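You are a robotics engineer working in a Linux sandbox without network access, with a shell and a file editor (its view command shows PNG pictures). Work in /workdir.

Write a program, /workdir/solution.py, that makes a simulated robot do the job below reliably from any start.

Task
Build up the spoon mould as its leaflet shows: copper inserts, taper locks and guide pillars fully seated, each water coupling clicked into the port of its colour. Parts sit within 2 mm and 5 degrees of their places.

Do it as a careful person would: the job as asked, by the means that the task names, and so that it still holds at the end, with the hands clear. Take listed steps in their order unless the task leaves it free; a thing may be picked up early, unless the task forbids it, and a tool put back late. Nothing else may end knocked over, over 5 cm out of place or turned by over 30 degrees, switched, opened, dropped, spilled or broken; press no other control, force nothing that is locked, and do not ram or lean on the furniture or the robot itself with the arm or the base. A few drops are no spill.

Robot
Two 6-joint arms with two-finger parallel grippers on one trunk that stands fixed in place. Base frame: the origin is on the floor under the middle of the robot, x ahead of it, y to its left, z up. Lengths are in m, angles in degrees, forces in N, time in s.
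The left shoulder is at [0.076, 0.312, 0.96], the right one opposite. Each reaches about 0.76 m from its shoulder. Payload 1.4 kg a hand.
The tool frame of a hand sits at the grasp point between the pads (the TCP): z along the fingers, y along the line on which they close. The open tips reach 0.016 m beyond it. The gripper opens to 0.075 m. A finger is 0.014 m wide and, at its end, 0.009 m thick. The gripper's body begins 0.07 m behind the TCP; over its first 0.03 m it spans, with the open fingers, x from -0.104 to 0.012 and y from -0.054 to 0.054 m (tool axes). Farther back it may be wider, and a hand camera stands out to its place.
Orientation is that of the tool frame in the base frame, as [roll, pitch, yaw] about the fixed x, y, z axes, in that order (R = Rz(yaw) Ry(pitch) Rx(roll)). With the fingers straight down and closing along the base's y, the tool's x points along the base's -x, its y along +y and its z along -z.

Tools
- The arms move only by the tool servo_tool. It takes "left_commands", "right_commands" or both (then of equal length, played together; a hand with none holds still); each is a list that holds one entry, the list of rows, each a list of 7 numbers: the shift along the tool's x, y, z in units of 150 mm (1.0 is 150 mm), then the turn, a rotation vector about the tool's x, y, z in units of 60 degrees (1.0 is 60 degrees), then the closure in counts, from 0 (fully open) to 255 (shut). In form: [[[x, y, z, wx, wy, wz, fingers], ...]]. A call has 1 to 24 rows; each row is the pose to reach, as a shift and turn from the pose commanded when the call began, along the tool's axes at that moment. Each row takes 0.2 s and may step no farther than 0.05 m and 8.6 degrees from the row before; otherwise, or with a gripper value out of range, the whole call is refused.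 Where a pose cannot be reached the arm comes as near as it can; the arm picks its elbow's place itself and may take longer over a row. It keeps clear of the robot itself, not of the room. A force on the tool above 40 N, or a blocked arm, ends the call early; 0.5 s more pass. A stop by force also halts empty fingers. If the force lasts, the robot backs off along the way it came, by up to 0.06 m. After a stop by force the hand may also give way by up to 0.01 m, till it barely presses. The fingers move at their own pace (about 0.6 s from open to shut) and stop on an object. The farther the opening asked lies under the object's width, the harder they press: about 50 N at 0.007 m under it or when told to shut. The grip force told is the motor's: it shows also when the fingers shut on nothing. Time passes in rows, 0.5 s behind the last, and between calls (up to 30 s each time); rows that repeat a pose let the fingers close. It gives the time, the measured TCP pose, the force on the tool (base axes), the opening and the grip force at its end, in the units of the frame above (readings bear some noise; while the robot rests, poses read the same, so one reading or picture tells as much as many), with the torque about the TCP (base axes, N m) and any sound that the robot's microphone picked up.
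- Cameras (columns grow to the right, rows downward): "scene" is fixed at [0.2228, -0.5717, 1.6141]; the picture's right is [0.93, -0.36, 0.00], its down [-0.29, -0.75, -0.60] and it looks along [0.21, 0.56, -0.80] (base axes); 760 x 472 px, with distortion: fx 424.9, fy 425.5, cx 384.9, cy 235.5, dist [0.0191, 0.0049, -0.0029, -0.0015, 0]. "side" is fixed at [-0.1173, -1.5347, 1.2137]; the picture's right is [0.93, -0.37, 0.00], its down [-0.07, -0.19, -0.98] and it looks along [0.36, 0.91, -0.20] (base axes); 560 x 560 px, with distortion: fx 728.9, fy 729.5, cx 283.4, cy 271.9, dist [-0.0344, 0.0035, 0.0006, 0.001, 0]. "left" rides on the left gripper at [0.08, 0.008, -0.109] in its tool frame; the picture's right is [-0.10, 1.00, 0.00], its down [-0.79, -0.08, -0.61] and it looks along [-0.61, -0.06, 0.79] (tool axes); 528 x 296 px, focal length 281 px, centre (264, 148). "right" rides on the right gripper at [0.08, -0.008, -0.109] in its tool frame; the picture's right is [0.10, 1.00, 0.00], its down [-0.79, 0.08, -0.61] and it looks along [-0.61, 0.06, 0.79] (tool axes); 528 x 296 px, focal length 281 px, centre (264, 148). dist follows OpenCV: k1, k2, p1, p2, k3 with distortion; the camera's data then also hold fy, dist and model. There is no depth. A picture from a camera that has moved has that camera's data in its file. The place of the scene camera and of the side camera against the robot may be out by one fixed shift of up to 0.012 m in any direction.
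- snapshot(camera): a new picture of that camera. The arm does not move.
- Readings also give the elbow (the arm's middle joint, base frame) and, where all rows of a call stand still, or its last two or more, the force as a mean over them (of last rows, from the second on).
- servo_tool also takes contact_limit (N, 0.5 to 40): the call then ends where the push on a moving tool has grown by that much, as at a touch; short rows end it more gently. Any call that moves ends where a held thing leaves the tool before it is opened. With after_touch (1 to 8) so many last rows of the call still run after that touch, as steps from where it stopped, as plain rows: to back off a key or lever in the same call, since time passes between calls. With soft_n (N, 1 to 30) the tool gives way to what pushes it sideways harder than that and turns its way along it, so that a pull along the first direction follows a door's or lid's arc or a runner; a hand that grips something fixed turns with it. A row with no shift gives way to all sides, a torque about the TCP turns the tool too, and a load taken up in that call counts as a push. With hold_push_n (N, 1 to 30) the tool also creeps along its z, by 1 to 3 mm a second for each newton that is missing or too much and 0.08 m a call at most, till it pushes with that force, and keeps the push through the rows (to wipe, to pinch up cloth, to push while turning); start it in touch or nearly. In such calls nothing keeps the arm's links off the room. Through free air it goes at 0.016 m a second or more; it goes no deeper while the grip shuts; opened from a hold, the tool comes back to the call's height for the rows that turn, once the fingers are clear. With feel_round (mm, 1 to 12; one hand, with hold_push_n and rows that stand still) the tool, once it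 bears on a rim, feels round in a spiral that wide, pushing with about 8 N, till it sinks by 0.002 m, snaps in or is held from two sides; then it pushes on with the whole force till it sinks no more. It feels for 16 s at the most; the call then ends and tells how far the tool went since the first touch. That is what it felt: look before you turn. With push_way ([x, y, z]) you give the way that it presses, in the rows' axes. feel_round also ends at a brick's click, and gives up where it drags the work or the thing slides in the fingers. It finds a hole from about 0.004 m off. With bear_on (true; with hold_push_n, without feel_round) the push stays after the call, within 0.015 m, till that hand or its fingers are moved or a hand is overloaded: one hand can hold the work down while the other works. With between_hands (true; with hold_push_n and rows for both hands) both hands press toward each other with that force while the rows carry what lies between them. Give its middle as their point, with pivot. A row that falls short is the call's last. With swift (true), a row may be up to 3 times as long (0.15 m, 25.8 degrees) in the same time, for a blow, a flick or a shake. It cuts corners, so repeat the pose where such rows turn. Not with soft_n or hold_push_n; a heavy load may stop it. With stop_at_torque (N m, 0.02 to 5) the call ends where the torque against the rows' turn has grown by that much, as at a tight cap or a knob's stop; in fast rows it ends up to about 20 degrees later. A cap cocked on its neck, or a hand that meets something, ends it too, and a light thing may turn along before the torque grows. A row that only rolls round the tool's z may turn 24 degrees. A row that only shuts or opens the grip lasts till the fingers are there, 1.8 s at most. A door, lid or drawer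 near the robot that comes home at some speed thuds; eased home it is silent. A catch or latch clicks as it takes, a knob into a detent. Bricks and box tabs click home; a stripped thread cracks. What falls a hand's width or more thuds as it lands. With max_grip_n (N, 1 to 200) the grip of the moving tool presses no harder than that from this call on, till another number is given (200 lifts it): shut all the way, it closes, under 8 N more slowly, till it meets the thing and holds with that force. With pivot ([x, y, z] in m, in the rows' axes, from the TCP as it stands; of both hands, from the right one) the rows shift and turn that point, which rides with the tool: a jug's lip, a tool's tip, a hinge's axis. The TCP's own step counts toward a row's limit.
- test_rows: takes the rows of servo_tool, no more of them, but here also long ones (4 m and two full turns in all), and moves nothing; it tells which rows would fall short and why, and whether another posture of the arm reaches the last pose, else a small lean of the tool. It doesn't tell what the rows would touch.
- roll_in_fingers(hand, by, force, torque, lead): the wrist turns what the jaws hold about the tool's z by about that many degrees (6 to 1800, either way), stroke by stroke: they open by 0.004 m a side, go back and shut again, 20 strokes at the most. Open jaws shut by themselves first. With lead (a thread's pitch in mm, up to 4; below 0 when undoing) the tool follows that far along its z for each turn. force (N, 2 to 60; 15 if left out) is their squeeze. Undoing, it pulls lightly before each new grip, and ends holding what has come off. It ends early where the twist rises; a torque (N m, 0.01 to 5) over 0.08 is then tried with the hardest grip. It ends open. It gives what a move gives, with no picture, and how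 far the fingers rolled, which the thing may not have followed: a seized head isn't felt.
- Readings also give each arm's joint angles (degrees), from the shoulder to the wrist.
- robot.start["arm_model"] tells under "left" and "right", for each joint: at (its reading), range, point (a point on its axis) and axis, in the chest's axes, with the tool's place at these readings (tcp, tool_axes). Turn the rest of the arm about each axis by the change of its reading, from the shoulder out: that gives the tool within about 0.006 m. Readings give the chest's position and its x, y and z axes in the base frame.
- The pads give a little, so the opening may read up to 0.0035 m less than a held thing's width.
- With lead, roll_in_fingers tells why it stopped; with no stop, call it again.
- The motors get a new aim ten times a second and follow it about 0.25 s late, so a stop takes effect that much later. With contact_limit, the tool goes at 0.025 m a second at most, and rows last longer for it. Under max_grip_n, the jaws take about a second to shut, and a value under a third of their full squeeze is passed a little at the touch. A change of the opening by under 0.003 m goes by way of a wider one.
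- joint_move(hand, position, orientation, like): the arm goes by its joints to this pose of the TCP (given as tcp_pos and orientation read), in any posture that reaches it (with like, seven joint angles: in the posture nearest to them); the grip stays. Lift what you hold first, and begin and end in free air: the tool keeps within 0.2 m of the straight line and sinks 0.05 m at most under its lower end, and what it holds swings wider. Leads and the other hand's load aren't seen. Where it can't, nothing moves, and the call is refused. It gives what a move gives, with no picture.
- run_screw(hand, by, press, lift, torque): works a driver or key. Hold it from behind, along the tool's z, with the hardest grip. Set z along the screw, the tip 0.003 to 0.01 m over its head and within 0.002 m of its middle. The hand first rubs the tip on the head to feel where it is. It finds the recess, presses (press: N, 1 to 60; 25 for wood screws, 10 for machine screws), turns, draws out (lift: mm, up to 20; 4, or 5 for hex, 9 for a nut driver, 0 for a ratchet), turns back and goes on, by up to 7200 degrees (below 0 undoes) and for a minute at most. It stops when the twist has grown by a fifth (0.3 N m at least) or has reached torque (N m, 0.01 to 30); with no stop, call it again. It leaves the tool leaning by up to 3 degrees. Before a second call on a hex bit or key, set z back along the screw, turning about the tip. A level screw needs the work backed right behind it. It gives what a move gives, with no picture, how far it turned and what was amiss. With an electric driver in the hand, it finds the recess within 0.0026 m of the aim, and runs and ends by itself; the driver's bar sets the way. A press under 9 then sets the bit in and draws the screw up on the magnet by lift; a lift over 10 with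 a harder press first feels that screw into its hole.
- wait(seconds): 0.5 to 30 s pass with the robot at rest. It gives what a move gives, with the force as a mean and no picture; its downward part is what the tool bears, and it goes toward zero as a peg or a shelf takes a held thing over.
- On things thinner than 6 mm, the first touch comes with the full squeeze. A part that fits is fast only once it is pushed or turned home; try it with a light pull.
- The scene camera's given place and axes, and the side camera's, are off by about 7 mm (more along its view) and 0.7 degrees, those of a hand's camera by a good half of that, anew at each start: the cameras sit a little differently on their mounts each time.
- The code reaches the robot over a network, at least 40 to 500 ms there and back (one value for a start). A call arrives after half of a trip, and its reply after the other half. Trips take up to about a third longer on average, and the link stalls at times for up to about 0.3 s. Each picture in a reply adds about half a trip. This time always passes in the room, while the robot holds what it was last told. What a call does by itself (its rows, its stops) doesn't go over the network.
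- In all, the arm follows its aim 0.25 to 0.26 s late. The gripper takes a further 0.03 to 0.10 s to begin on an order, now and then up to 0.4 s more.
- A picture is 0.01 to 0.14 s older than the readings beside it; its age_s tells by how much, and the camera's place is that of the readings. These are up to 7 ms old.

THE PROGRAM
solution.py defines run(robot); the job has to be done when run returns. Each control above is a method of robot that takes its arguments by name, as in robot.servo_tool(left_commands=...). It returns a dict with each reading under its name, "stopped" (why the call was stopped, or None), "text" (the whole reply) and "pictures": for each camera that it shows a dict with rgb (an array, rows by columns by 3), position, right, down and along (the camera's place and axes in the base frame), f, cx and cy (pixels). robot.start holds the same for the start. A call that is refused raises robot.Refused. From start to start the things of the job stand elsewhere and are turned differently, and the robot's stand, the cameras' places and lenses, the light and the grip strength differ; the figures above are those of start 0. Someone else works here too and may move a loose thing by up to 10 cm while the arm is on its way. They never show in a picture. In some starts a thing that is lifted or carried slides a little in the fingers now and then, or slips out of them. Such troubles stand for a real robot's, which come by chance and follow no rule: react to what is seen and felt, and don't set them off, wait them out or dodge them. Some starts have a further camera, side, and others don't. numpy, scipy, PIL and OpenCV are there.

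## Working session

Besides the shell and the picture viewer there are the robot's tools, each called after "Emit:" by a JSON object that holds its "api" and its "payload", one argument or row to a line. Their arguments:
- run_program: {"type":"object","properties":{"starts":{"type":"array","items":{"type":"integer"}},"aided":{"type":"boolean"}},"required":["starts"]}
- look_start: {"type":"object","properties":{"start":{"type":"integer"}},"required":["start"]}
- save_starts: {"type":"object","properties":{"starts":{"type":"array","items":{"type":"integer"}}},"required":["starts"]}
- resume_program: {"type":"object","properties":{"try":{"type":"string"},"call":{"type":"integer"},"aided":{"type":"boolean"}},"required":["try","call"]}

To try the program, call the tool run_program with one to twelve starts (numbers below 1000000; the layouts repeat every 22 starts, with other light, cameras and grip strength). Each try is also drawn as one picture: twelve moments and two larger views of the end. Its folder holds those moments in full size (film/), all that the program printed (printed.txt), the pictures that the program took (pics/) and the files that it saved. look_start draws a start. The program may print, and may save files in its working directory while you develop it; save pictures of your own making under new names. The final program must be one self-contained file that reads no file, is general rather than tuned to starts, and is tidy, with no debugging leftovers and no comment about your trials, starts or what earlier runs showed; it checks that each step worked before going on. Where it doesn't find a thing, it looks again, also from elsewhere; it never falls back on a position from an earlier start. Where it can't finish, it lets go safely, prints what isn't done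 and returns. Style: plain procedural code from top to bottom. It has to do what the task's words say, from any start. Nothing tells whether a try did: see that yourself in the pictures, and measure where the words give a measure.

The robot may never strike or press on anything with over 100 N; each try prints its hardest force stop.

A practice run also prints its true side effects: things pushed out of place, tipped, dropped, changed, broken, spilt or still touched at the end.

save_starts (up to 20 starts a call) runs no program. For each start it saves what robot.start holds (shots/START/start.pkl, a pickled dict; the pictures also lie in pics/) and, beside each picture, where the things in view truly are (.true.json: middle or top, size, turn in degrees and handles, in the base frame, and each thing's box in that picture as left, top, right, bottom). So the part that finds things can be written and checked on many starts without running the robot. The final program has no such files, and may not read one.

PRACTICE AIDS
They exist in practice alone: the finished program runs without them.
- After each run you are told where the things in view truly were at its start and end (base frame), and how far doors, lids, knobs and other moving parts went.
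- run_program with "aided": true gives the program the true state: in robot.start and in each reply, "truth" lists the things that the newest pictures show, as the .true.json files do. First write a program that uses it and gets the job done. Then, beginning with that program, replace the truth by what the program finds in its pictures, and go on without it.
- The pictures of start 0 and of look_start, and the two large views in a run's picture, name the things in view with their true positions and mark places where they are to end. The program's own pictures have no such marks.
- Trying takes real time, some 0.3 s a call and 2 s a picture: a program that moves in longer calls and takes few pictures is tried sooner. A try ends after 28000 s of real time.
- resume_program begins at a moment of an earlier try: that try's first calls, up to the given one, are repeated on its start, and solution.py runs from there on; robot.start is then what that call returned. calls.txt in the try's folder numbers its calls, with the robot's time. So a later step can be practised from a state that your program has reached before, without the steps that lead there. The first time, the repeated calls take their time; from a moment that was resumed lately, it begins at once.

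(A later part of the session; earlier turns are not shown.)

```bash
cd /workdir && ls && wc -l src/*.py && ls runs | tail -20 && df -h /workdir | tail -1 && free -m
```

```text
__pycache__
bak
base.py
chk.py
core.py
cr.py
dev.py
e100.py
e101.py
ld.py
lg.sh
lst.py
mk.sh
mo.py
moulds.pkl
old
partfits.pkl
pics
runs
shots
solution.py
src
start0
sub.py
t10.py
t11.py
t12.py
t13.py
t14.py
t15.py
t20.py
t21.py
t22.py
t23.py
t24.py
t25.py
t26.py
t27.py
t28.py
t29.py
t30.py
t31.py
t32.py
t33.py
t4.py
t40.py
t41.py
t42.py
t43.py
t44.py
t45.py
t46.py
t47.py
t48.py
t5.py
t50.py
t51.py
t52.py
t53.py
t54.py
t55.py
t56.py
t57.py
t58.py
t59.py
t6.py
t60.py
t7.py
t8.py
t9.py
v
   196 src/1_core.py
   168 src/2_move.py
   201 src/3_see.py
   150 src/4_mould.py
    80 src/5_parts.py
   178 src/6_room.py
   196 src/7_find.py
   230 src/8_plan.py
   198 src/9_look.py
   462 src/9_work.py
    60 src/9_zdev.py
  2119 total
020_start19
020_start20
020_start21
021_start21
022_start21
023_start21
024_start21
025_start115
025_start117
025_start120
025_start121
025_start123
025_start124
026_start136
026_start139
026_start143
026_start145
026_start147
026_start148
026_start150
/dev/vda        252G  2.7G   79G   4% /
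               total        used        free      shared  buff/cache   available
Mem:            3991         342        3117          13         760        3649
Swap:              0           0           0
```

```bash
cd /workdir && cat src/1_core.py src/2_move.py
```

```text
"""Build up the spoon mould: inserts, taper locks, water couplings, guide pillars.

All planning is done in the mould's own frame: origin in the middle of the plate's top face,
x towards the leaflet, y towards the water ports, z up. Lengths are in metres unless a name
or comment says mm; joint angles are in degrees.
"""
import math
from types import SimpleNamespace as Record

import cv2
import numpy as np
from scipy.ndimage import map_coordinates
from scipy.optimize import least_squares
from scipy.spatial.transform import Rotation

MM = 0.001
PLATE_HEIGHT = 0.78
TABLE = -0.040
UP = np.array([0.0, 0.0, 1.0])

# What is known during one run: the robot, its arms, the parts and the places.
S = Record()


# ---------------------------------------------------------------- geometry

def turn(vector):
    return cv2.Rodrigues(np.asarray(vector, float))[0]


def turn_vector(R):
    return Rotation.from_matrix(R[:3, :3]).as_rotvec()


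def rot_x(degrees):
    return turn([math.radians(degrees), 0, 0])


def rot_y(degrees):
    return turn([0, math.radians(degrees), 0])


def rot_z(degrees):
    return turn([0, 0, math.radians(degrees)])


def frame(R=None, p=(0, 0, 0)):
    M = np.eye(4)
    if R is not None:
        M[:3, :3] = R
    M[:3, 3] = p
    return M


def inverse(M):
    return frame(M[:3, :3].T, -M[:3, :3].T @ M[:3, 3])


def apply(M, points):
    return np.asarray(points) @ M[:3, :3].T + M[:3, 3]


def apply_each(poses, points):
    return points @ poses[:, :3, :3].transpose(0, 2, 1) + poses[:, None, :3, 3]


def shifted(M, by):
    moved = M.copy()
    moved[..., :3, 3] += by
    return moved


def twist(x):
    return frame(turn(x[:3]), x[3:6])


def untwist(M):
    return np.r_[turn_vector(M), M[:3, 3]]


def length(v):
    return np.linalg.norm(v, axis=-1)


def bearing(v):
    return math.degrees(math.atan2(v[1], v[0]))


def lean(M):
    """Angle between a thing's own z axis and the vertical."""
    return math.degrees(math.acos(np.clip(M[2, 2], -1, 1)))


def hand_axes(heading, tilt):
    """Fingers closing level, leaning from straight down towards the heading by tilt."""
    return rot_z(heading) @ rot_y(-tilt) @ np.diag([-1.0, 1.0, -1.0])


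# ---------------------------------------------------------------- arm model

UPPER_ARM, FOREARM, FOREARM_BEND = 0.264, math.hypot(0.245, 0.06), math.atan2(0.06, 0.245)
WRIST_TO_TCP = np.array([0.044, 0.0, 0.1663])
JOINT_LOW = np.array([-140, -80, 22, -83, 10, -113])
JOINT_HIGH = np.array([165, 110, 165, 83, 170, 113])
CAMERA_MOUNT = frame(Rotation.from_matrix([[-0.0977, -0.7871, -0.6091], [0.9952, -0.0773, -0.0598],
                                           [0.0, -0.6120, 0.7909]]).as_matrix(), [0.0803, 0.0077, -0.1089])


def links(side, q):
    """Elbow, wrist and tool pose in the base frame for six joint angles."""
    R = rot_z(-side * q[0])
    shoulder = np.array([0.06, 0.3 * side, 0.96]) + R @ [0.02, 0, 0]
    R = R @ rot_y(q[1])
    elbow = shoulder + R @ [0, 0, UPPER_ARM]
    R = R @ rot_y(q[2] - 90)
    wrist = elbow + R @ [0.245, 0, 0.06]
    R = R @ rot_y(q[3])
    flange = wrist + R @ [0.074, 0, 0]
    R = R @ rot_z(side * (q[4] - 90)) @ rot_x(-side * q[5]) @ rot_y(90)
    return elbow, wrist, frame(R, flange + R @ WRIST_TO_TCP)


def forward(side, q):
    return links(side, q)[2]


def backward(side, M):
    """Joint angles for one or many tool poses in the base frame; NaN where a pose is out of reach."""
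    x, y, z = np.moveaxis(M[..., :3, 3] - M[..., :3, :3] @ WRIST_TO_TCP - [0.06, 0.3 * side, 0.96], -1, 0)
    swing = np.arctan2(y, x)
    c, s, up = np.cos(swing)[..., None], np.sin(swing)[..., None], M[..., 2, :3]
    ahead, aside = c * M[..., 0, :3] + s * M[..., 1, :3], c * M[..., 1, :3] - s * M[..., 0, :3]
    pitch, yaw = np.arctan2(-up[..., 2], ahead[..., 2]), np.arcsin(np.clip(aside[..., 2], -1, 1))
    out, rise = np.hypot(x, y) - 0.02 - 0.074 * np.cos(pitch), z + 0.074 * np.sin(pitch)
    cosine = (out ** 2 + rise ** 2 - UPPER_ARM ** 2 - FOREARM ** 2) / (2 * UPPER_ARM * FOREARM)
    bend = np.arccos(np.where(np.abs(cosine) <= 1, cosine, np.nan))
    q2 = np.arctan2(out, rise) - np.arctan2(FOREARM * np.sin(bend), UPPER_ARM + FOREARM * cosine)
    q3 = bend + FOREARM_BEND
    along = np.cos(pitch) * ahead[..., 0] - np.sin(pitch) * up[..., 0]
    across = np.sin(pitch) * ahead[..., 0] + np.cos(pitch) * up[..., 0]
    roll = np.arctan2(np.cos(yaw) * aside[..., 0] - np.sin(yaw) * along, -across)
    return np.degrees(np.stack([-side * swing, q2, q3, pitch - q2 - q3 + math.pi / 2, math.pi / 2 + side * yaw, -side * roll], -1))


def droop(q):
    """How far the joints give under the arm's own weight without the readings showing it."""
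    upper, fore, hand = np.moveaxis(np.sin(np.radians(np.cumsum(q[..., 1:4], -1))), -1, 0)
    none = np.zeros_like(upper)
    return np.stack([none, 0.56 * upper - 0.55 * fore + 0.12 * hand, 0.88 * fore + 0.1 * hand, 0.31 * hand, none, none], -1)


def unfixed_pose(arm, q):
    return arm.base @ forward(arm.side, q + arm.offset + droop(q + arm.offset)) @ arm.wrist


def tool_pose(arm, q=None):
    """Where the tool truly is, in the mould's frame, at the given or the last read joint angles."""
    return arm.fix @ unfixed_pose(arm, arm.q if q is None else q)


def true_joints(arm, M):
    """Joint readings that put the tool truly at one or many poses, and how far they are from their limits."""
    q = backward(arm.side, inverse(arm.fix @ arm.base) @ M @ inverse(arm.wrist))
    q = q - droop(q) - arm.offset
    return q, np.nan_to_num(np.minimum(q - JOINT_LOW, JOINT_HIGH - q), nan=-1.0)


def joints_for(arm, M):
    """Joint readings that put the tool truly at M, or None."""
    q, spare = true_joints(arm, M)
    return q if spare.min() > 0 else None


def point_rates(arm, q, point):
    """How a point of the tool moves per degree of each joint (3 by 6)."""
    here = apply(tool_pose(arm, q), point)
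    return np.array([apply(tool_pose(arm, q + 0.01 * step), point) - here for step in np.eye(6)]).T / 0.01


def shoulder_of(arm):
    return apply(arm.base, [0.06, 0.3 * arm.side, 0.96])


def other_arm(arm):
    return S.arms[arm is S.arms[0]]


def new_arm(name, side):
    mirror = np.diag([1.0, side, 1.0, 1.0])
    mount = mirror @ CAMERA_MOUNT @ np.diag([side, 1.0, 1.0, 1.0])
    return Record(name=name, side=side, mount=mount, base=None, offset=np.zeros(6), wrist=np.eye(4), fix=np.eye(4),
                  calibration=np.zeros(18), sights=[], reading=np.zeros(6), slack=np.zeros(6), q=None, aim=None,
                  closure=0, width=0.075, table=None, held=None,
                  drag={1: np.array([0.35, 1.6, 1.1, 1.0, 1.1, 1.0]), -1: np.array([0.35, 1.9, 1.1, 1.0, 1.1, 1.0])})


# ---------------------------------------------------------------- moving an arm

# The joints are springs with dry friction: an aim has to lie beyond the wanted angle by the
# joint's drag, and by the give under whatever load the hand bears.
STIFFNESS = np.array([80.0, 80.0, 80.0, 10.0, 10.0, 10.0])
PLAY = np.array([0.13, 0.11, 0.10, 0.08, 0.12, 0.0])
# How far the hand yields to each newton without the readings showing it.
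SAG = 0.0005
# How far each joint draws back before it comes in again from one side.
BACK_OFF = np.array([0.6, 1.2, 0.8, 1.0, 1.0, 1.0])


def read(reply):
    for arm in S.arms:
        R = Rotation.from_euler('xyz', reply[arm.name + '_orientation'], degrees=True).as_matrix()
        q = backward(arm.side, frame(R, reply[arm.name + '_tcp_pos']))
        q = q if q[2] > 35 else np.delete(reply[arm.name + '_joint angles'], 2)
        arm.slack = np.clip(arm.slack + q - arm.reading, -PLAY, PLAY)
        arm.reading, arm.q, arm.width = q, q - arm.slack, reply[arm.name + '_gripper_width']
    return reply


def joint_move(arm, q):
    """Go to joint angles by the robot's own joint move, which also puts the aim at a known place."""
    M = forward(arm.side, q)
    angles = Rotation.from_matrix(M[:3, :3]).as_euler('xyz', degrees=True)
    read(S.robot.joint_move(hand=arm.name, position=M[:3, 3].tolist(), orientation=angles.tolist(),
                            like=np.insert(q, 2, 0).tolist()))
    arm.aim = q


def drive(arm, aims):
    """Play a list of joint aims, a row each or more where the step is long. Raises if stopped or if the part is lost."""
    steps, last = [], arm.aim
    for aim in aims:
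        for count in range(1, 200):
            part = [last + (aim - last) * i / count for i in range(count + 1)]
            poses = [forward(arm.side, q) for q in part]
            moves = np.array([untwist(inverse(a) @ b) for a, b in zip(poses, poses[1:])])
            if length(moves[:, 3:]).max() < 0.048 and length(moves[:, :3]).max() < math.radians(8.3):
                break
        steps += part[1:]
        last = aim
    for first in range(0, len(steps), 24):
        batch = steps[first:first + 24]
        back = inverse(forward(arm.side, arm.aim))
        moves = [untwist(back @ forward(arm.side, q)) for q in batch]
        rows = [(m[3:] / 0.15).tolist() + (m[:3] / math.radians(60)).tolist() + [arm.closure] for m in moves]
        reply = read(S.robot.servo_tool(**{arm.name + '_commands': [rows]}))
        arm.aim = batch[-1]
        S.heard += ' '.join(line for line in reply['text'].splitlines() if line.startswith('heard'))
        S.log.append(('drive', arm.name, arm.aim, arm.reading, reply[arm.name + '_ft_force'], reply['time_s'], reply['stopped'])); said(reply) #DEV
        if reply['stopped']:
            arm.aim = None
            raise RuntimeError(f"the {arm.name} arm was stopped: {reply['stopped']}")
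        if arm.held is not None and not holding(arm):
            raise RuntimeError(f'the part has left the {arm.name} hand')


def holding(arm):
    return arm.held is not None and arm.width > 0.55 * arm.held.width


def give(arm, q, push=0.0, point=(0, 0, 0)):
    """Extra joint aim that carries the held part and pushes a point of the tool down by push newtons."""
    torque = -push * point_rates(arm, q, point)[2] if push else np.zeros(6)
    if arm.held is not None:
        torque = torque + arm.held.shape.weight * point_rates(arm, q, arm.held.in_hand[:3, 3])[2]
    return np.degrees(np.degrees(torque) / STIFFNESS)


def most_push(arm, q, point):
    """The hardest push down that keeps the aim so near to the tool that the robot does not take it for blocked."""
    return 10 * 0.12 / length(point_rates(arm, q, (0, 0, 0)) @ (give(arm, q, 10, point) - give(arm, q)))


def drag(arm, way):
    return (arm.drag[1] * (1 + way) - arm.drag[-1] * (1 - way)) / 2


def follow(arm, path, learning=0.3):
    """Move through joint angles, leading each joint by its drag, and learn the drag from where it ends."""
    aims, last, way, run = [], arm.q, np.zeros(6), np.zeros(6)
    for q in path:
        step = q - last
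        moves = np.abs(step) > 0.12
        run = np.where(moves & (np.sign(step) != way), 0, run) + np.abs(step) * moves
        way = np.where(moves, np.sign(step), way)
        last = np.where(moves, q, last)
        aims.append(last + drag(arm, way) + give(arm, q))
    drive(arm, aims + aims[-1:])
    arm.slack = np.where(run > 0.5, way * PLAY, arm.slack)
    arm.q = arm.reading - arm.slack
    short = (last - arm.q) * way
    S.log.append(('follow', arm.name, last, aims[-1], arm.q, way, run, arm.held and arm.held.shape.weight)) #DEV
    for sign in (1, -1):
        learn = (way == sign) & (run > 1.0) & (np.abs(short) < 1.5)
        arm.drag[sign] = np.clip(arm.drag[sign] + learning * short * learn, 0.1, 3.0)


def joint_line(start, end, step=7.0):
    count = max(1, math.ceil(np.abs(end - start).max() / step))
    return [start + (end - start) * i / count for i in range(1, count + 1)]


def reach_near(arm, M):
    """Joint angles for a pose, with the hand leaning a little otherwise if that is what it takes; or None."""
    for extra in (0, 1, 2, 4, 7, 10, 14, 19, 25, -5, -10, -20):
        q = joints_for(arm, M @ frame(rot_y(-extra)))
        if q is not None:
            return q
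    return None


def reach(arm, M):
    q = reach_near(arm, M)
    if q is None:
        raise RuntimeError(f'a pose is out of the {arm.name} arm\'s reach')
    return q


def straight(arm, start, end, step=0.012):
    """Joint angles along a straight way between two tool poses."""
    move = untwist(inverse(start) @ end)
    count = max(1, math.ceil(max(length(move[3:]) / step, length(move[:3]) / 0.08)))
    return [reach(arm, start @ twist(move * i / count)) for i in range(1, count + 1)]


def closure_for(width):
    return int(np.clip(round(255 * (1 - width / 0.075)), 0, 255))


def set_grip(arm, width):
    arm.closure = closure_for(width)
    drive(arm, [arm.aim])


def creep_down(arm, point, height):
    """Let the shoulder lower a point of the tool to a height that it has stopped just short of."""
    for _ in range(2):
        high = apply(tool_pose(arm), point)[2] - height
        if 0.0012 < high < 0.008:
            drive(arm, [arm.aim - [0, high / point_rates(arm, arm.q, point)[2, 1], 0, 0, 0, 0]] * 2)


def settle(arm, point, target):
    """Aim a point of the tool with the two light wrist joints, so that the shoulder alone lowers it onto the target.

    Returns the joint angles at the target. Each try backs off and comes in from the same side.
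    """
    bias, tries = np.zeros(6), np.zeros(6)
    side = np.r_[0, 0, 0, np.sign(point_rates(arm, arm.q, point)[2, 3:5]), 0]
    for tolerance in np.r_[np.linspace(0.6, 1.3, 10) * MM, math.inf]:
        q = arm.q.copy()
        for _ in range(2):
            rates = point_rates(arm, q, point)
            q[[1, 3, 4]] += np.linalg.solve(rates[:, [1, 3, 4]], target - apply(tool_pose(arm, q), point))
        miss = rates * np.where(side != 0, q - arm.q, 0)
        S.log.append(('settle', arm.name, length(miss.sum(1)) / MM)); S.settles.append(round(float(length(miss.sum(1)) / MM), 1)) #DEV
        if length(miss.sum(1)) < tolerance:
            return q
        moves = length(miss.T) > tolerance / 2
        above = np.where(moves, q, arm.q)
        follow(arm, [above + moves * (bias + share * side) for share in (1.0, 1.3, 0.6, 0)], learning=0)
        tries += moves
        bias += moves * (above - arm.q) / (tries + 0.3)
```

```bash
cd /workdir && cat src/3_see.py src/4_mould.py src/5_parts.py
```

```text
# ---------------------------------------------------------------- pictures and edge fitting

# Corners of one finger in the tool's frame with the grip shut (mm), and the edges that show against the room.
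FINGER = np.array([[7, 0, 16], [7, 2.6, 16], [-7, 0, 16], [7, 7.3, -10.6], [7, 22.5, -47], [-42, 1.4, -27.3],
                   [7, 24, -72], [7, 2, -72], [-78, 2, -72]], float)
FINGER_EDGES = [(1, 3, 10, -1), (3, 4, 12, -1), (0, 2, 4, 1), (2, 5, 14, 1), (0, 1, 1, -1)]


def make_view(picture):
    rgb = picture['rgb']
    focal = np.array([picture['f'], picture.get('fy', picture['f'])])
    centre = np.array([picture['cx'], picture['cy']]) - 0.5
    if picture.get('dist') is not None:
        K = np.array([[focal[0], 0, centre[0]], [0, focal[1], centre[1]], [0, 0, 1]])
        rgb = cv2.undistort(rgb, K, np.array(picture['dist'], float))
    axes = Rotation.from_matrix(np.array([picture['right'], picture['down'], picture['along']]).T).as_matrix()
    free = np.zeros(rgb.shape[:2], np.uint8)
    free[3:-3, 3:-3] = 1
    image = cv2.GaussianBlur(np.sqrt(rgb.astype(np.float32) * 255), (0, 0), 0.6)
    return Record(rgb=rgb, image=image, ridges=edge_field(image, 0.8, 1.3), free=free, focal=focal, centre=centre,
                  pose=frame(axes, picture['position']))


def edge_field(image, before, after):
    """Edge direction (as a doubled angle) weighted by a saturating edge strength."""
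    smooth = cv2.GaussianBlur(image, (0, 0), before)
    gx, gy = cv2.Sobel(smooth, -1, 1, 0) / 8, cv2.Sobel(smooth, -1, 0, 1) / 8
    a, b = (gx * gx - gy * gy).sum(2), 2 * (gx * gy).sum(2)
    return cv2.GaussianBlur(np.dstack([a, b]) / (np.hypot(a, b) + 25)[..., None], (0, 0), after)


def project(view, points):
    local = apply(inverse(view.pose), points)
    return local[..., :2] / np.maximum(local[..., 2:], 0.005) * view.focal + view.centre


def sample(image, pixels):
    """Values of an image at pixel places of any shape; zero outside."""
    flat = pixels.reshape(-1, 2).astype(np.float32)
    padded = np.pad(flat, ((0, 1024 - len(flat) % 1024), (0, 0))).reshape(-1, 1024, 2)
    values = cv2.remap(image, padded, None, cv2.INTER_LINEAR)
    return values.reshape(-1, *image.shape[2:])[:len(flat)].reshape(*pixels.shape[:-1], *image.shape[2:])


def cover(view, points, margin=4):
    """Take the picture of a convex body out of what a view may use."""
    hull = cv2.convexHull(np.clip(project(view, points), -4000, 4000).round().astype(np.int32))
    cv2.fillConvexPoly(view.free, hull, 0)
    cv2.polylines(view.free, [hull], True, 0, 2 * margin)


def corners(low, high):
    return np.array([[x, y, z] for x in (low[0], high[0]) for y in (low[1], high[1]) for z in (low[2], high[2])], float)


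def cover_fingers(view, margin):
    half = view.width / MM / 2
    bar = corners((-10, half - 36, -100), (9, half + 24, -64)) * [1, view.arm.side, 1]
    finger = FINGER + [0, half, 0]
    for body in (finger[[0, 1, 2, 3, 5]], finger[[0, 3, 4, 5, 6, 7, 8]]):
        for mirror in (1, -1):
            cover(view, apply(view.pose @ inverse(view.arm.mount), body * [1, mirror, 1] * MM), margin)
    for body in (bar, corners((-30, -50, -95), (8, 50, -73))):
        cover(view, apply(view.pose @ inverse(view.arm.mount), body * MM), margin)


def hand_view(arm, margin=4):
    view = make_view(S.robot.snapshot(camera=arm.name)['pictures'][arm.name])
    view.arm, view.q, view.width, view.pose = arm, arm.q, arm.width, tool_pose(arm) @ arm.mount
    if margin:
        cover_fingers(view, margin)
    keep(view) #DEV
    return view


def line(a, b, count, sign=0):
    """Edge points as rows of place (mm), direction and sign: 1 if it is brighter on the right of the way."""
    a, b = np.array(a, float), np.array(b, float)
    along = 0.06 + 0.88 * (np.arange(count) + 0.5) / count
    return np.c_[a + (b - a) * along[:, None], np.tile((b - a) / length(b - a), (count, 1)), np.full(count, sign)]


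def loop(points, z, spacing, sign=0):
    pairs = zip(points, np.roll(points, -1, 0))
    return np.vstack([line([*a, z], [*b, z], max(2, round(math.dist(a, b) / spacing)), sign) for a, b in pairs])


def oblong(low, high, z, spacing, sign=0):
    return loop(np.array([low[:2], (high[0], low[1]), high[:2], (low[0], high[1])]), z, spacing, sign)


def ring(centre, radius, count, sign=0):
    a = np.arange(count) * 2 * math.pi / count
    spokes = np.c_[np.cos(a), np.sin(a), 0 * a]
    return np.c_[centre + radius * spokes, np.cross(UP, spokes), np.full(count, sign)]


def hidden_by(boxes, points, eye):
    """Which points lie behind any of these boxes, seen from the eye."""
    way = eye - points + 1e-9
    hidden = np.zeros(points.shape[:-1], bool)
    for low, high in boxes:
        a, b = (np.array(low) - points) / way, (np.array(high) - points) / way
        hidden |= np.maximum(np.minimum(a, b).max(-1), 0) < np.minimum(np.maximum(a, b).min(-1), 1)
    return hidden


def edge_pixels(view, outline, pose):
    """A thing's edge points in space and in the picture, with their normals there and their signs."""
    edges = outline(apply(inverse(pose), view.pose[:3, 3]) / MM)
    points = apply(pose, edges[:, :3] * MM)
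    pixels = project(view, points)
    way = project(view, points + 1e-4 * edges[:, 3:6] @ pose[:3, :3].T) - pixels
    way /= length(way)[:, None] + 1e-12
    return points, pixels, np.c_[-way[:, 1], way[:, 0]], edges[:, 6]


def match_edges(view, pixels, normals, signs, reach):
    """Distance along each normal to the likeliest edge within reach, and how far to trust it."""
    steps = np.arange(-reach - 1, reach + 1.01, 0.5)
    rays = pixels[:, None] + normals[:, None] * steps[:, None]
    across = (normals[:, ::-1] * [1, -1])[:, None]
    profile = sum(sample(view.image, rays + across * k) for k in (-1, 0, 1)) / 3
    change = profile[:, 2:] - profile[:, :-2]
    size, steps = length(change), steps[2:-2]
    peak = (size[:, 1:-1] >= size[:, 2:]) & (size[:, 1:-1] > size[:, :-2])
    peak &= (change.sum(2)[:, 1:-1] * signs[:, None] >= 0) & (sample(view.free, rays[:, 2:-2]) > 0)
    merit = peak * np.sqrt(size[:, 1:-1]) * np.exp(-0.5 * (steps / reach) ** 2)
    best, each = merit.argmax(1), np.arange(len(pixels))
    before, top, after = size[each, best], size[each, best + 1], size[each, best + 2]
    distance = steps[best] + 0.25 * np.clip((before - after) / np.minimum(before - 2 * top + after, -1e-6), -1, 1)
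    return distance, (merit.max(1) > 0) * np.clip((top - 2) / 6, 0, 1)


def fit(views, outline, pose, axes, spread, reaches=(5, 4, 3, 2, 2)):
    """Move a thing till its edges lie on those in the views.

    It turns about and shifts along `axes`; spread says how far it is expected to (3 angles, 3 lengths).
    """
    prior = np.diag(1 / np.r_[np.radians(spread[:3]), spread[3:]] ** 2)
    start, total = inverse(axes) @ pose, np.zeros(6)
    for reach in reaches:
        rates, gaps, trust, worth = [], [], [], []
        for view in views:
            points, pixels, normals, signs = edge_pixels(view, outline, pose)
            gap, weight = match_edges(view, pixels, normals, signs, reach)
            local = apply(inverse(view.pose), points)
            depth = np.maximum(local[:, 2:], 0.005)
            slope = normals * view.focal / depth
            slope = np.c_[slope, -(slope * local[:, :2] / depth).sum(1)] @ view.pose[:3, :3].T @ axes[:3, :3]
            shown = sample(view.free, pixels) > 0
            rates.append(np.c_[np.cross(apply(inverse(axes), points) - total[3:], slope), slope][shown])
            gaps.append(gap[shown])
            trust.append(weight[shown])
            worth.append(weight[shown] / (1 + shown.sum() / 40))
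        (rates, gaps, trust, worth), step = map(np.concatenate, (rates, gaps, trust, worth)), np.zeros(6)
        for _ in range(6):
            weight = worth / (1 + ((gaps - rates @ step) / (reach / 2.5)) ** 2) ** 2 / 0.6 ** 2
            information = rates.T @ (rates * weight[:, None])
            step = np.linalg.solve(information + prior, rates.T @ (weight * gaps) - prior @ total)
        total = total + step
        pose = axes @ twist(total) @ start
    share = (trust * (np.abs(gaps) < 1.0)).sum() / max(len(gaps), 1)
    return Record(pose=pose, share=share, count=len(gaps), information=information, moved=total)


def edge_scores(view, outline, pose, moves):
    """For each of many rigid moves of a thing: the summed edge support, and the number of points in view."""
    points, _, normals, _ = edge_pixels(view, outline, pose)
    pixels = project(view, apply_each(moves, points))
    doubled = np.c_[normals[:, 0] ** 2 - normals[:, 1] ** 2, 2 * normals[:, 0] * normals[:, 1]]
    shown = sample(view.free, pixels)
    return ((sample(view.ridges, pixels) * doubled).sum(2) * shown).sum(1), shown.sum(1)


def move_grid(axes, *ranges):
    """Rigid moves on a grid of three turns (degrees) about and three shifts along these axes."""
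    grid = np.stack(np.meshgrid(*ranges, indexing='ij'), -1).reshape(-1, 6)
    moves = np.tile(np.eye(4), (len(grid), 1, 1))
    moves[:, :3, :3] = Rotation.from_rotvec(grid[:, :3], degrees=True).as_matrix()
    moves[:, :3, 3] = grid[:, 3:]
    return axes @ moves @ inverse(axes)


def span(limit, step):
    return np.arange(-round(limit / step), round(limit / step) + 1) * step


def search(views, outline, pose, moves, axes, spread, tries=4):
    """Fit from the best supported of the moves; return the fit that explains most edges."""
    score = sum(edge_scores(view, outline, pose, moves)[0] for view in views)
    probe = np.vstack([edge_pixels(views[0], outline, pose)[0][::9], axes[:3, 3] + 0.1 * axes[:3, 2]])
    pixels = project(views[0], apply_each(moves, probe))
    fits = []
    for _ in range(tries):
        best = score.argmax()
        fits.append(fit(views, outline, moves[best] @ pose, moves[best] @ axes, spread, (6, 4, 3, 2, 2)))
        score[np.median(length(pixels - pixels[best]), axis=1) < 4] = -1e9
    return max(fits, key=lambda found: found.share * found.count)


# ---------------------------------------------------------------- the mould and the calibration

# Solid blocks of the mould and the two racks beside it: low and high corner, mm.
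PLATE = ((-90, -122, -40), (90, 122, 0))
RUNNER = ((-48.2, -12.9, 0), (48.2, 12.9, 10.9))
MANIFOLD = ((-44.4, 127.6, -40), (44.4, 168, -5.9))
BED = ((-90, -146, -40), (90, 171, -26.2))
RACKS = [((-100, -248.6, -40), (100, -200, -13.6)), ((-3.2, 214.1, -40), (93.4, 255, -20))]
# The next work place: its rig, its leaflet and its hoses.
NEIGHBOURS = [((15, -800, -40), (130, -338, 35)), ((150, -800, -40), (360, -410, 230)), ((-195, -800, -40), (-40, -415, -24))]
TABLE_LOW, TABLE_HIGH = np.array([-235, -420]), np.array([300, 315])
COUPLINGS = ('red', 'blue')
SEAT_DEPTH = {'insert': 0.013, 'lock': 0.012, 'red': 0.014, 'blue': 0.014, 'pillar': 0.026, 'thick': 0.026}


def new_places():
    """Where the parts go, in the order of the leaflet; mouth is the middle of the opening (mm)."""
    rows = [('insert', (x, y, 0)) for x in (31, -31) for y in (47, -47)]
    rows += [('lock', (72, 0, 0)), ('lock', (-72, 0, 0)), ('red', (24, 147.8, -5.9)), ('blue', (-24, 147.8, -5.9))]
    rows += [('pillar', (66, 102, 0)), ('pillar', (66, -102, 0)), ('pillar', (-66, 102, 0)), ('thick', (-66, -102, 0))]
    return [Record(kind=kind, mouth=np.array(mouth, float), part=None, misses=0) for kind, mouth in rows]


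def mouth_pose(place):
    """A part's pose just as it enters its place."""
    return frame(rot_z(math.copysign(90, place.mouth[1])), place.mouth * MM)


def seat_pose(place):
    return shifted(mouth_pose(place), -UP * SEAT_DEPTH[place.kind])


def rim(edges, chamfer, eye):
    """The dark edge of a chamfered opening: the chamfer's foot where its face shows, else its top."""
    inward = np.cross(UP, edges[:, 3:6])
    shows = ((eye - edges[:, :3]) * (inward + UP)).sum(1) > 0
    edges[:, :3] -= chamfer * np.where(shows[:, None], UP, inward)
    return edges


def mould_outline(eye):
    """The edges of the mould, its racks and the parts that are home, as far as they show from the eye."""
    edges = [oblong(*PLATE, 0, 9), oblong(*RUNNER, RUNNER[1][2], 8), oblong(*MANIFOLD, MANIFOLD[1][2], 8, -1),
             oblong(*BED, BED[1][2], 12)] + [oblong(low, high, high[2], 12, -1) for low, high in RACKS]
    blocks = [RUNNER, MANIFOLD, (PLATE[0], (90, 122, -3))] + RACKS
    for place in S.places:
        x, y, _ = place.mouth
        if place.kind == 'insert':
            sides = oblong((x - 19.2, y - 31.2), (x + 19.2, y + 31.2), 0, 6.5, 1)
            sides = sides[(sides[:, :2] - [x, y]) @ [-1, 1] * np.sign(y) < 40]
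            edges.append(sides if place.part else rim(sides, 1.5, eye))
        elif place.kind in COUPLINGS:
            edges.append(ring(place.mouth, 15.1, 18, 1))
        elif not place.part:
            edges.append(rim(ring(place.mouth, 7.9 if place.kind == 'pillar' else 9.9, 16, 1), 1.3, eye))
        if place.part:
            R, foot = seat_pose(place)[:3, :3], seat_pose(place)[:3, 3] / MM
            own = place.part.shape.outline((eye - foot) @ R)[::2]
            own = own[own[:, 2] > SEAT_DEPTH[place.kind] / MM - 0.1]
            edges.append(np.c_[own[:, :3] @ R.T + foot, own[:, 3:6] @ R.T, own[:, 6]])
            core = [1, 1, 1] if place.kind == 'insert' else [0.7, 0.7, 1]
            blocks += [np.sort(np.multiply(box, core) @ R.T, 0) + foot for box in place.part.shape.boxes]
    edges = np.vstack(edges)
    return edges[~hidden_by([(np.add(low, 0.3), np.add(high, -0.3)) for low, high in blocks], edges[:, :3], eye)]


def find_mould(view):
    """The mould's pose in the base frame from a fixed camera's picture, or None."""
    cell, half = 0.003, 54
    x, y = np.meshgrid(np.arange(0.1, 1.0, cell), np.arange(-0.6, 0.6, cell))
    above = sample(view.image, project(view, np.dstack([x, y, np.full_like(x, PLATE_HEIGHT)])))
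    field = edge_field(above, 0.3, 0.6)
    edges = mould_outline(np.array([0, 0, 1000.0]))
    edges = edges[np.abs(edges[:, 2]) < 3]
    found = []
    for yaw in range(-90, 90, 3):
        cells = np.round(edges[:, :3] @ rot_z(yaw).T * MM / cell).astype(int) + half
        way = edges[:, 3:6] @ rot_z(yaw).T
        pattern = np.zeros((2 * half + 1, 2 * half + 1, 2), np.float32)
        pattern[cells[:, 1], cells[:, 0]] = np.c_[way[:, 1] ** 2 - way[:, 0] ** 2, -2 * way[:, 0] * way[:, 1]]
        _, score, _, (i, j) = cv2.minMaxLoc(cv2.matchTemplate(field, pattern, cv2.TM_CCORR))
        for flip in (0, 180):
            pose = frame(rot_z(yaw + flip), [x[0, i + half], y[j + half, 0], PLATE_HEIGHT])
            found.append((score / len(edges) + 0.3 * np.clip(port_contrast(view, pose), -0.3, 0.3), pose))
    pose = max(found, key=lambda pair: pair[0])[1]
    best = fit([view], mould_outline, pose, pose, [0.7, 0.7, 3, 0.01, 0.01, 0.005], (3, 2, 2, 1.5))
    S.log.append(('mould', best.share, port_contrast(view, best.pose))) #DEV
    return best.pose if best.share > 0.45 and port_contrast(view, best.pose) > 0.1 else None


def port_contrast(view, pose):
    """How much redder the red port's ring is than the blue one's."""
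    colours = [sample(view.image, project(view, apply(pose, ring(place.mouth, 11, 16)[:, :3] * MM))).mean(0)
               for place in S.places if place.kind in COUPLINGS]
    red, blue = [(c[0] - c[2]) / (c.mean() + 1) for c in colours]
    return red - blue


def finger_outline(eye):
    return np.vstack([line((FINGER[a] + [0, 37.5, 0]) * [1, m, 1], (FINGER[b] + [0, 37.5, 0]) * [1, m, 1], count, sign * m)
                      for m in (1, -1) for a, b, count, sign in FINGER_EDGES])


def measure_mount(arm, views):
    """Where the camera sits on the hand, from pictures of the open fingers. False if they are not found."""
    bare = [Record(**{**vars(view), 'pose': arm.mount, 'free': np.ones_like(view.free)}) for view in views]
    axes = frame(arm.mount[:3, :3])
    moves = move_grid(axes, 0, 0, 0, span(0.010, MM), span(0.010, MM), span(0.018, 3 * MM))
    found = search(bare, finger_outline, np.eye(4), moves, axes, [0.3, 0.3, 0.3, 0.005, 0.005, 0.008], 2)
    S.log.append(('mount', arm.name, found.share)) #DEV
    if found.share > 0.6:
        arm.mount = inverse(found.pose) @ arm.mount
    return found.share > 0.6


def sight_mould(view, doubts):
    """Correct a hand view's pose by the mould in it, searching ever wider (degrees). Returns the fit, or None."""
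    for doubt in doubts:
        moves = move_grid(view.pose, span(doubt, 0.5), span(doubt, 0.5), span(0.7 * doubt, 2), 0, 0, 0)
        spread = np.repeat([1, 0.005], 3) * (0.6 if doubt < 4 else 3)
        found = search([view], mould_outline, np.eye(4), moves, view.pose, spread, min(8, len(moves)))
        found = fit([view], mould_outline, found.pose, view.pose, spread) if doubt else found
        S.log.append(('sight', view.arm.name, doubt, found.share, found.count, untwist(inverse(view.pose) @ found.pose @ view.pose))) #DEV
        if found.share > 0.7 and found.count > (35 if doubt < 4 else 100):
            view.pose = inverse(found.pose) @ view.pose
            return found
    return None


def calibrate(arm):
    """Fit where an arm stands, its joint offsets and the set of its hand to its sightings of the mould."""
    usual = np.r_[0, math.radians(-0.93), np.zeros(13), -0.0018, 0, -0.0021]
    spread = np.r_[np.radians([0.5, 0.6, 1.5]), 0.012, 0.012, 0.003, [1.8] * 6, np.radians([0.2] * 3), [0.001] * 3]
    shoulder = frame(p=[0.06, 0.3 * arm.side, 0.96])

    def misfit(scaled):
        x = usual + scaled * spread
        arm.base = twist(np.r_[0, 0, x[2:6]]) @ S.base @ shoulder @ frame(turn([x[0], x[1], 0])) @ inverse(shoulder)
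        arm.offset, arm.wrist = x[6:12], twist(x[12:])
        errors = []
        for sight in arm.sights:
            gap = inverse(sight.pose) @ unfixed_pose(arm, sight.q) @ arm.mount
            error = sight.weight @ np.r_[cv2.Rodrigues(gap[:3, :3])[0].ravel(), gap[:3, 3]]
            errors.append(error / (1 + (error @ error) / 30) ** 0.25)
        return np.concatenate(errors + [scaled])

    arm.calibration = least_squares(misfit, arm.calibration, method='lm', max_nfev=200, xtol=1e-4, ftol=1e-4).x
    misfit(arm.calibration)


# ---------------------------------------------------------------- the parts

def turned_outline(profile, sign):
    """Outline of a turned part with this profile of (height, radius), mm. The outside is to the right of the way."""
    heights, radii = np.array(profile, float).T
    slopes = np.arctan2(np.diff(radii), np.diff(heights) + 1e-9)
    bulges = np.diff(np.r_[math.pi / 2, slopes, -math.pi / 2]) < -0.3
    rims = np.vstack([ring((0, 0, z), r, max(14, round(3 * r))) for z, r in zip(heights[bulges], radii[bulges])])
    depths = np.linspace(-1, 1, 49)[:, None] ** 3 * 40 + np.linspace(-1, 1, 49)[:, None] * 20

    def outline(eye):
        edges, out = [rims], [rims[:, :3] * [1, 1, 0]]
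        for (z0, r0), (z1, r1) in zip(profile, profile[1:]):
            cosine = (r0 + (r1 - r0) / max(z1 - z0, 1e-6) * (eye[2] - z0)) / max(length(eye[:2]), 1e-6)
            if z1 - z0 > 2.9 and abs(cosine) < 1:
                for way in (1, -1):
                    spoke = rot_z(bearing(eye) + way * math.degrees(math.acos(cosine)))[:, 0]
                    edges.append(line(spoke * r0 + UP * z0, spoke * r1 + UP * z1, max(3, round((z1 - z0) / 2.5)), 0))
                    out.append(np.tile(spoke, (len(edges[-1]), 1)))
        edges, out = np.vstack(edges), np.vstack(out)
        sight = (edges[:, :3] - eye) / length(edges[:, :3] - eye)[:, None]
        rays = edges[:, None, :3] + sight[:, None] * depths
        inside = length(rays[..., :2]) < np.interp(rays[..., 2], heights + 1e-6 * np.arange(len(heights)), radii, 0, 0) - 0.3
        edges[:, 3:6] *= np.sign((np.cross(sight, edges[:, 3:6]) * out).sum(1) + 1e-9)[:, None]
        edges[:, 6] = sign
        return edges[~inside.any(1)]

    return outline


def turned_shape(profile, bodies, weight, sign=0):
    """bodies are the plain cylinders that stand for it when keeping clear: bottom, top and radius."""
    points = np.vstack([ring((0, 0, z), r, 10)[:, :3] for a, b, r in bodies for z in np.linspace(a, b, 2 + int(b - a) // 10)])
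    return Record(outline=turned_outline(profile, sign), points=points * MM, weight=weight, height=profile[-1][0] * MM,
                  bodies=bodies, boxes=[((-r, -r, a), (r, r, b)) for a, b, r in bodies])


def pillar_shape(r, weight):
    profile = [(0, r - 1.5), (1.5, r), (26, r), (26, r + 3), (30, r + 3), (30, r), (68, r), (74.5, r - 1.3), (76, r - 2.8)]
    return turned_shape(profile, [(0, 26, r), (26, 30, r + 3), (30, 76, r)], weight)


def coupling_shape():
    profile = [(0, 3.6), (1.5, 4.8), (14, 4.8), (14, 8.8), (15, 9.4), (31, 9.4), (32, 8.7), (32, 4.7), (37, 4.7), (38, 3.9),
               (41, 3.9), (42, 4.4), (45.2, 4.4), (46, 3.8)]
    return turned_shape(profile, [(0, 14, 5), (14, 32, 10), (32, 46, 4.5)], 0.4)


# An insert seen from above, with its bowl towards +x (mm).
INSERT = np.array([(-31, -19), (31, -19), (31, 8.5), (20.5, 19), (-31, 19)], float)
INSERT_HEIGHT = 24
BOWL = np.array([(-27, 4.2), (-11.5, 6.8), (-5, 11), (5, 12.7), (15, 11), (22, 6.5), (25, 0)])
BOWL_EDGES = loop(np.vstack([BOWL, BOWL[-2::-1] * [1, -1]]), INSERT_HEIGHT, 4)


def insert_outline(eye):
    ways = np.roll(INSERT, -1, 0) - INSERT
    facing = ((eye[:2] - INSERT) * ways[:, ::-1] * [1, -1]).sum(1) > 0
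    edges = [BOWL_EDGES] if eye[2] > INSERT_HEIGHT + 0.3 * length(eye) else []
    for i, (a, b) in enumerate(zip(INSERT, np.roll(INSERT, -1, 0))):
        for z, seen in ((INSERT_HEIGHT, eye[2] > INSERT_HEIGHT), (0.8, eye[2] < 0)):
            if seen or facing[i]:
                edges.append(line([*a, z], [*b, z], round(math.dist(a, b) / 3.5)))
        if facing[i] != facing[i - 1]:
            edges.append(line([*a, 0], [*a, INSERT_HEIGHT], 8))
    return np.vstack(edges)


def insert_shape():
    box = ((-31, -19, 0), (31, 19, INSERT_HEIGHT))
    points = np.vstack([loop(INSERT, z, 9)[:, :3] for z in (0, 12, 24)] + [np.c_[INSERT, np.full(5, z)] for z in (0, 24)])
    return Record(outline=insert_outline, points=points * MM, weight=4.0, height=INSERT_HEIGHT * MM, boxes=[box])


SHAPES = {'insert': insert_shape(), 'red': coupling_shape(), 'blue': coupling_shape(),
          'lock': turned_shape([(0, 8.5), (1.3, 9.8), (12, 9.8), (12, 12.9), (22.5, 12.9), (22.5, 10), (33.5, 7.7), (34.5, 7)],
                               [(0, 12, 10), (12, 22, 13.5), (22, 35, 10.5)], 1.0, 1),
          'pillar': pillar_shape(8, 1.2), 'thick': pillar_shape(10, 1.8)}
```

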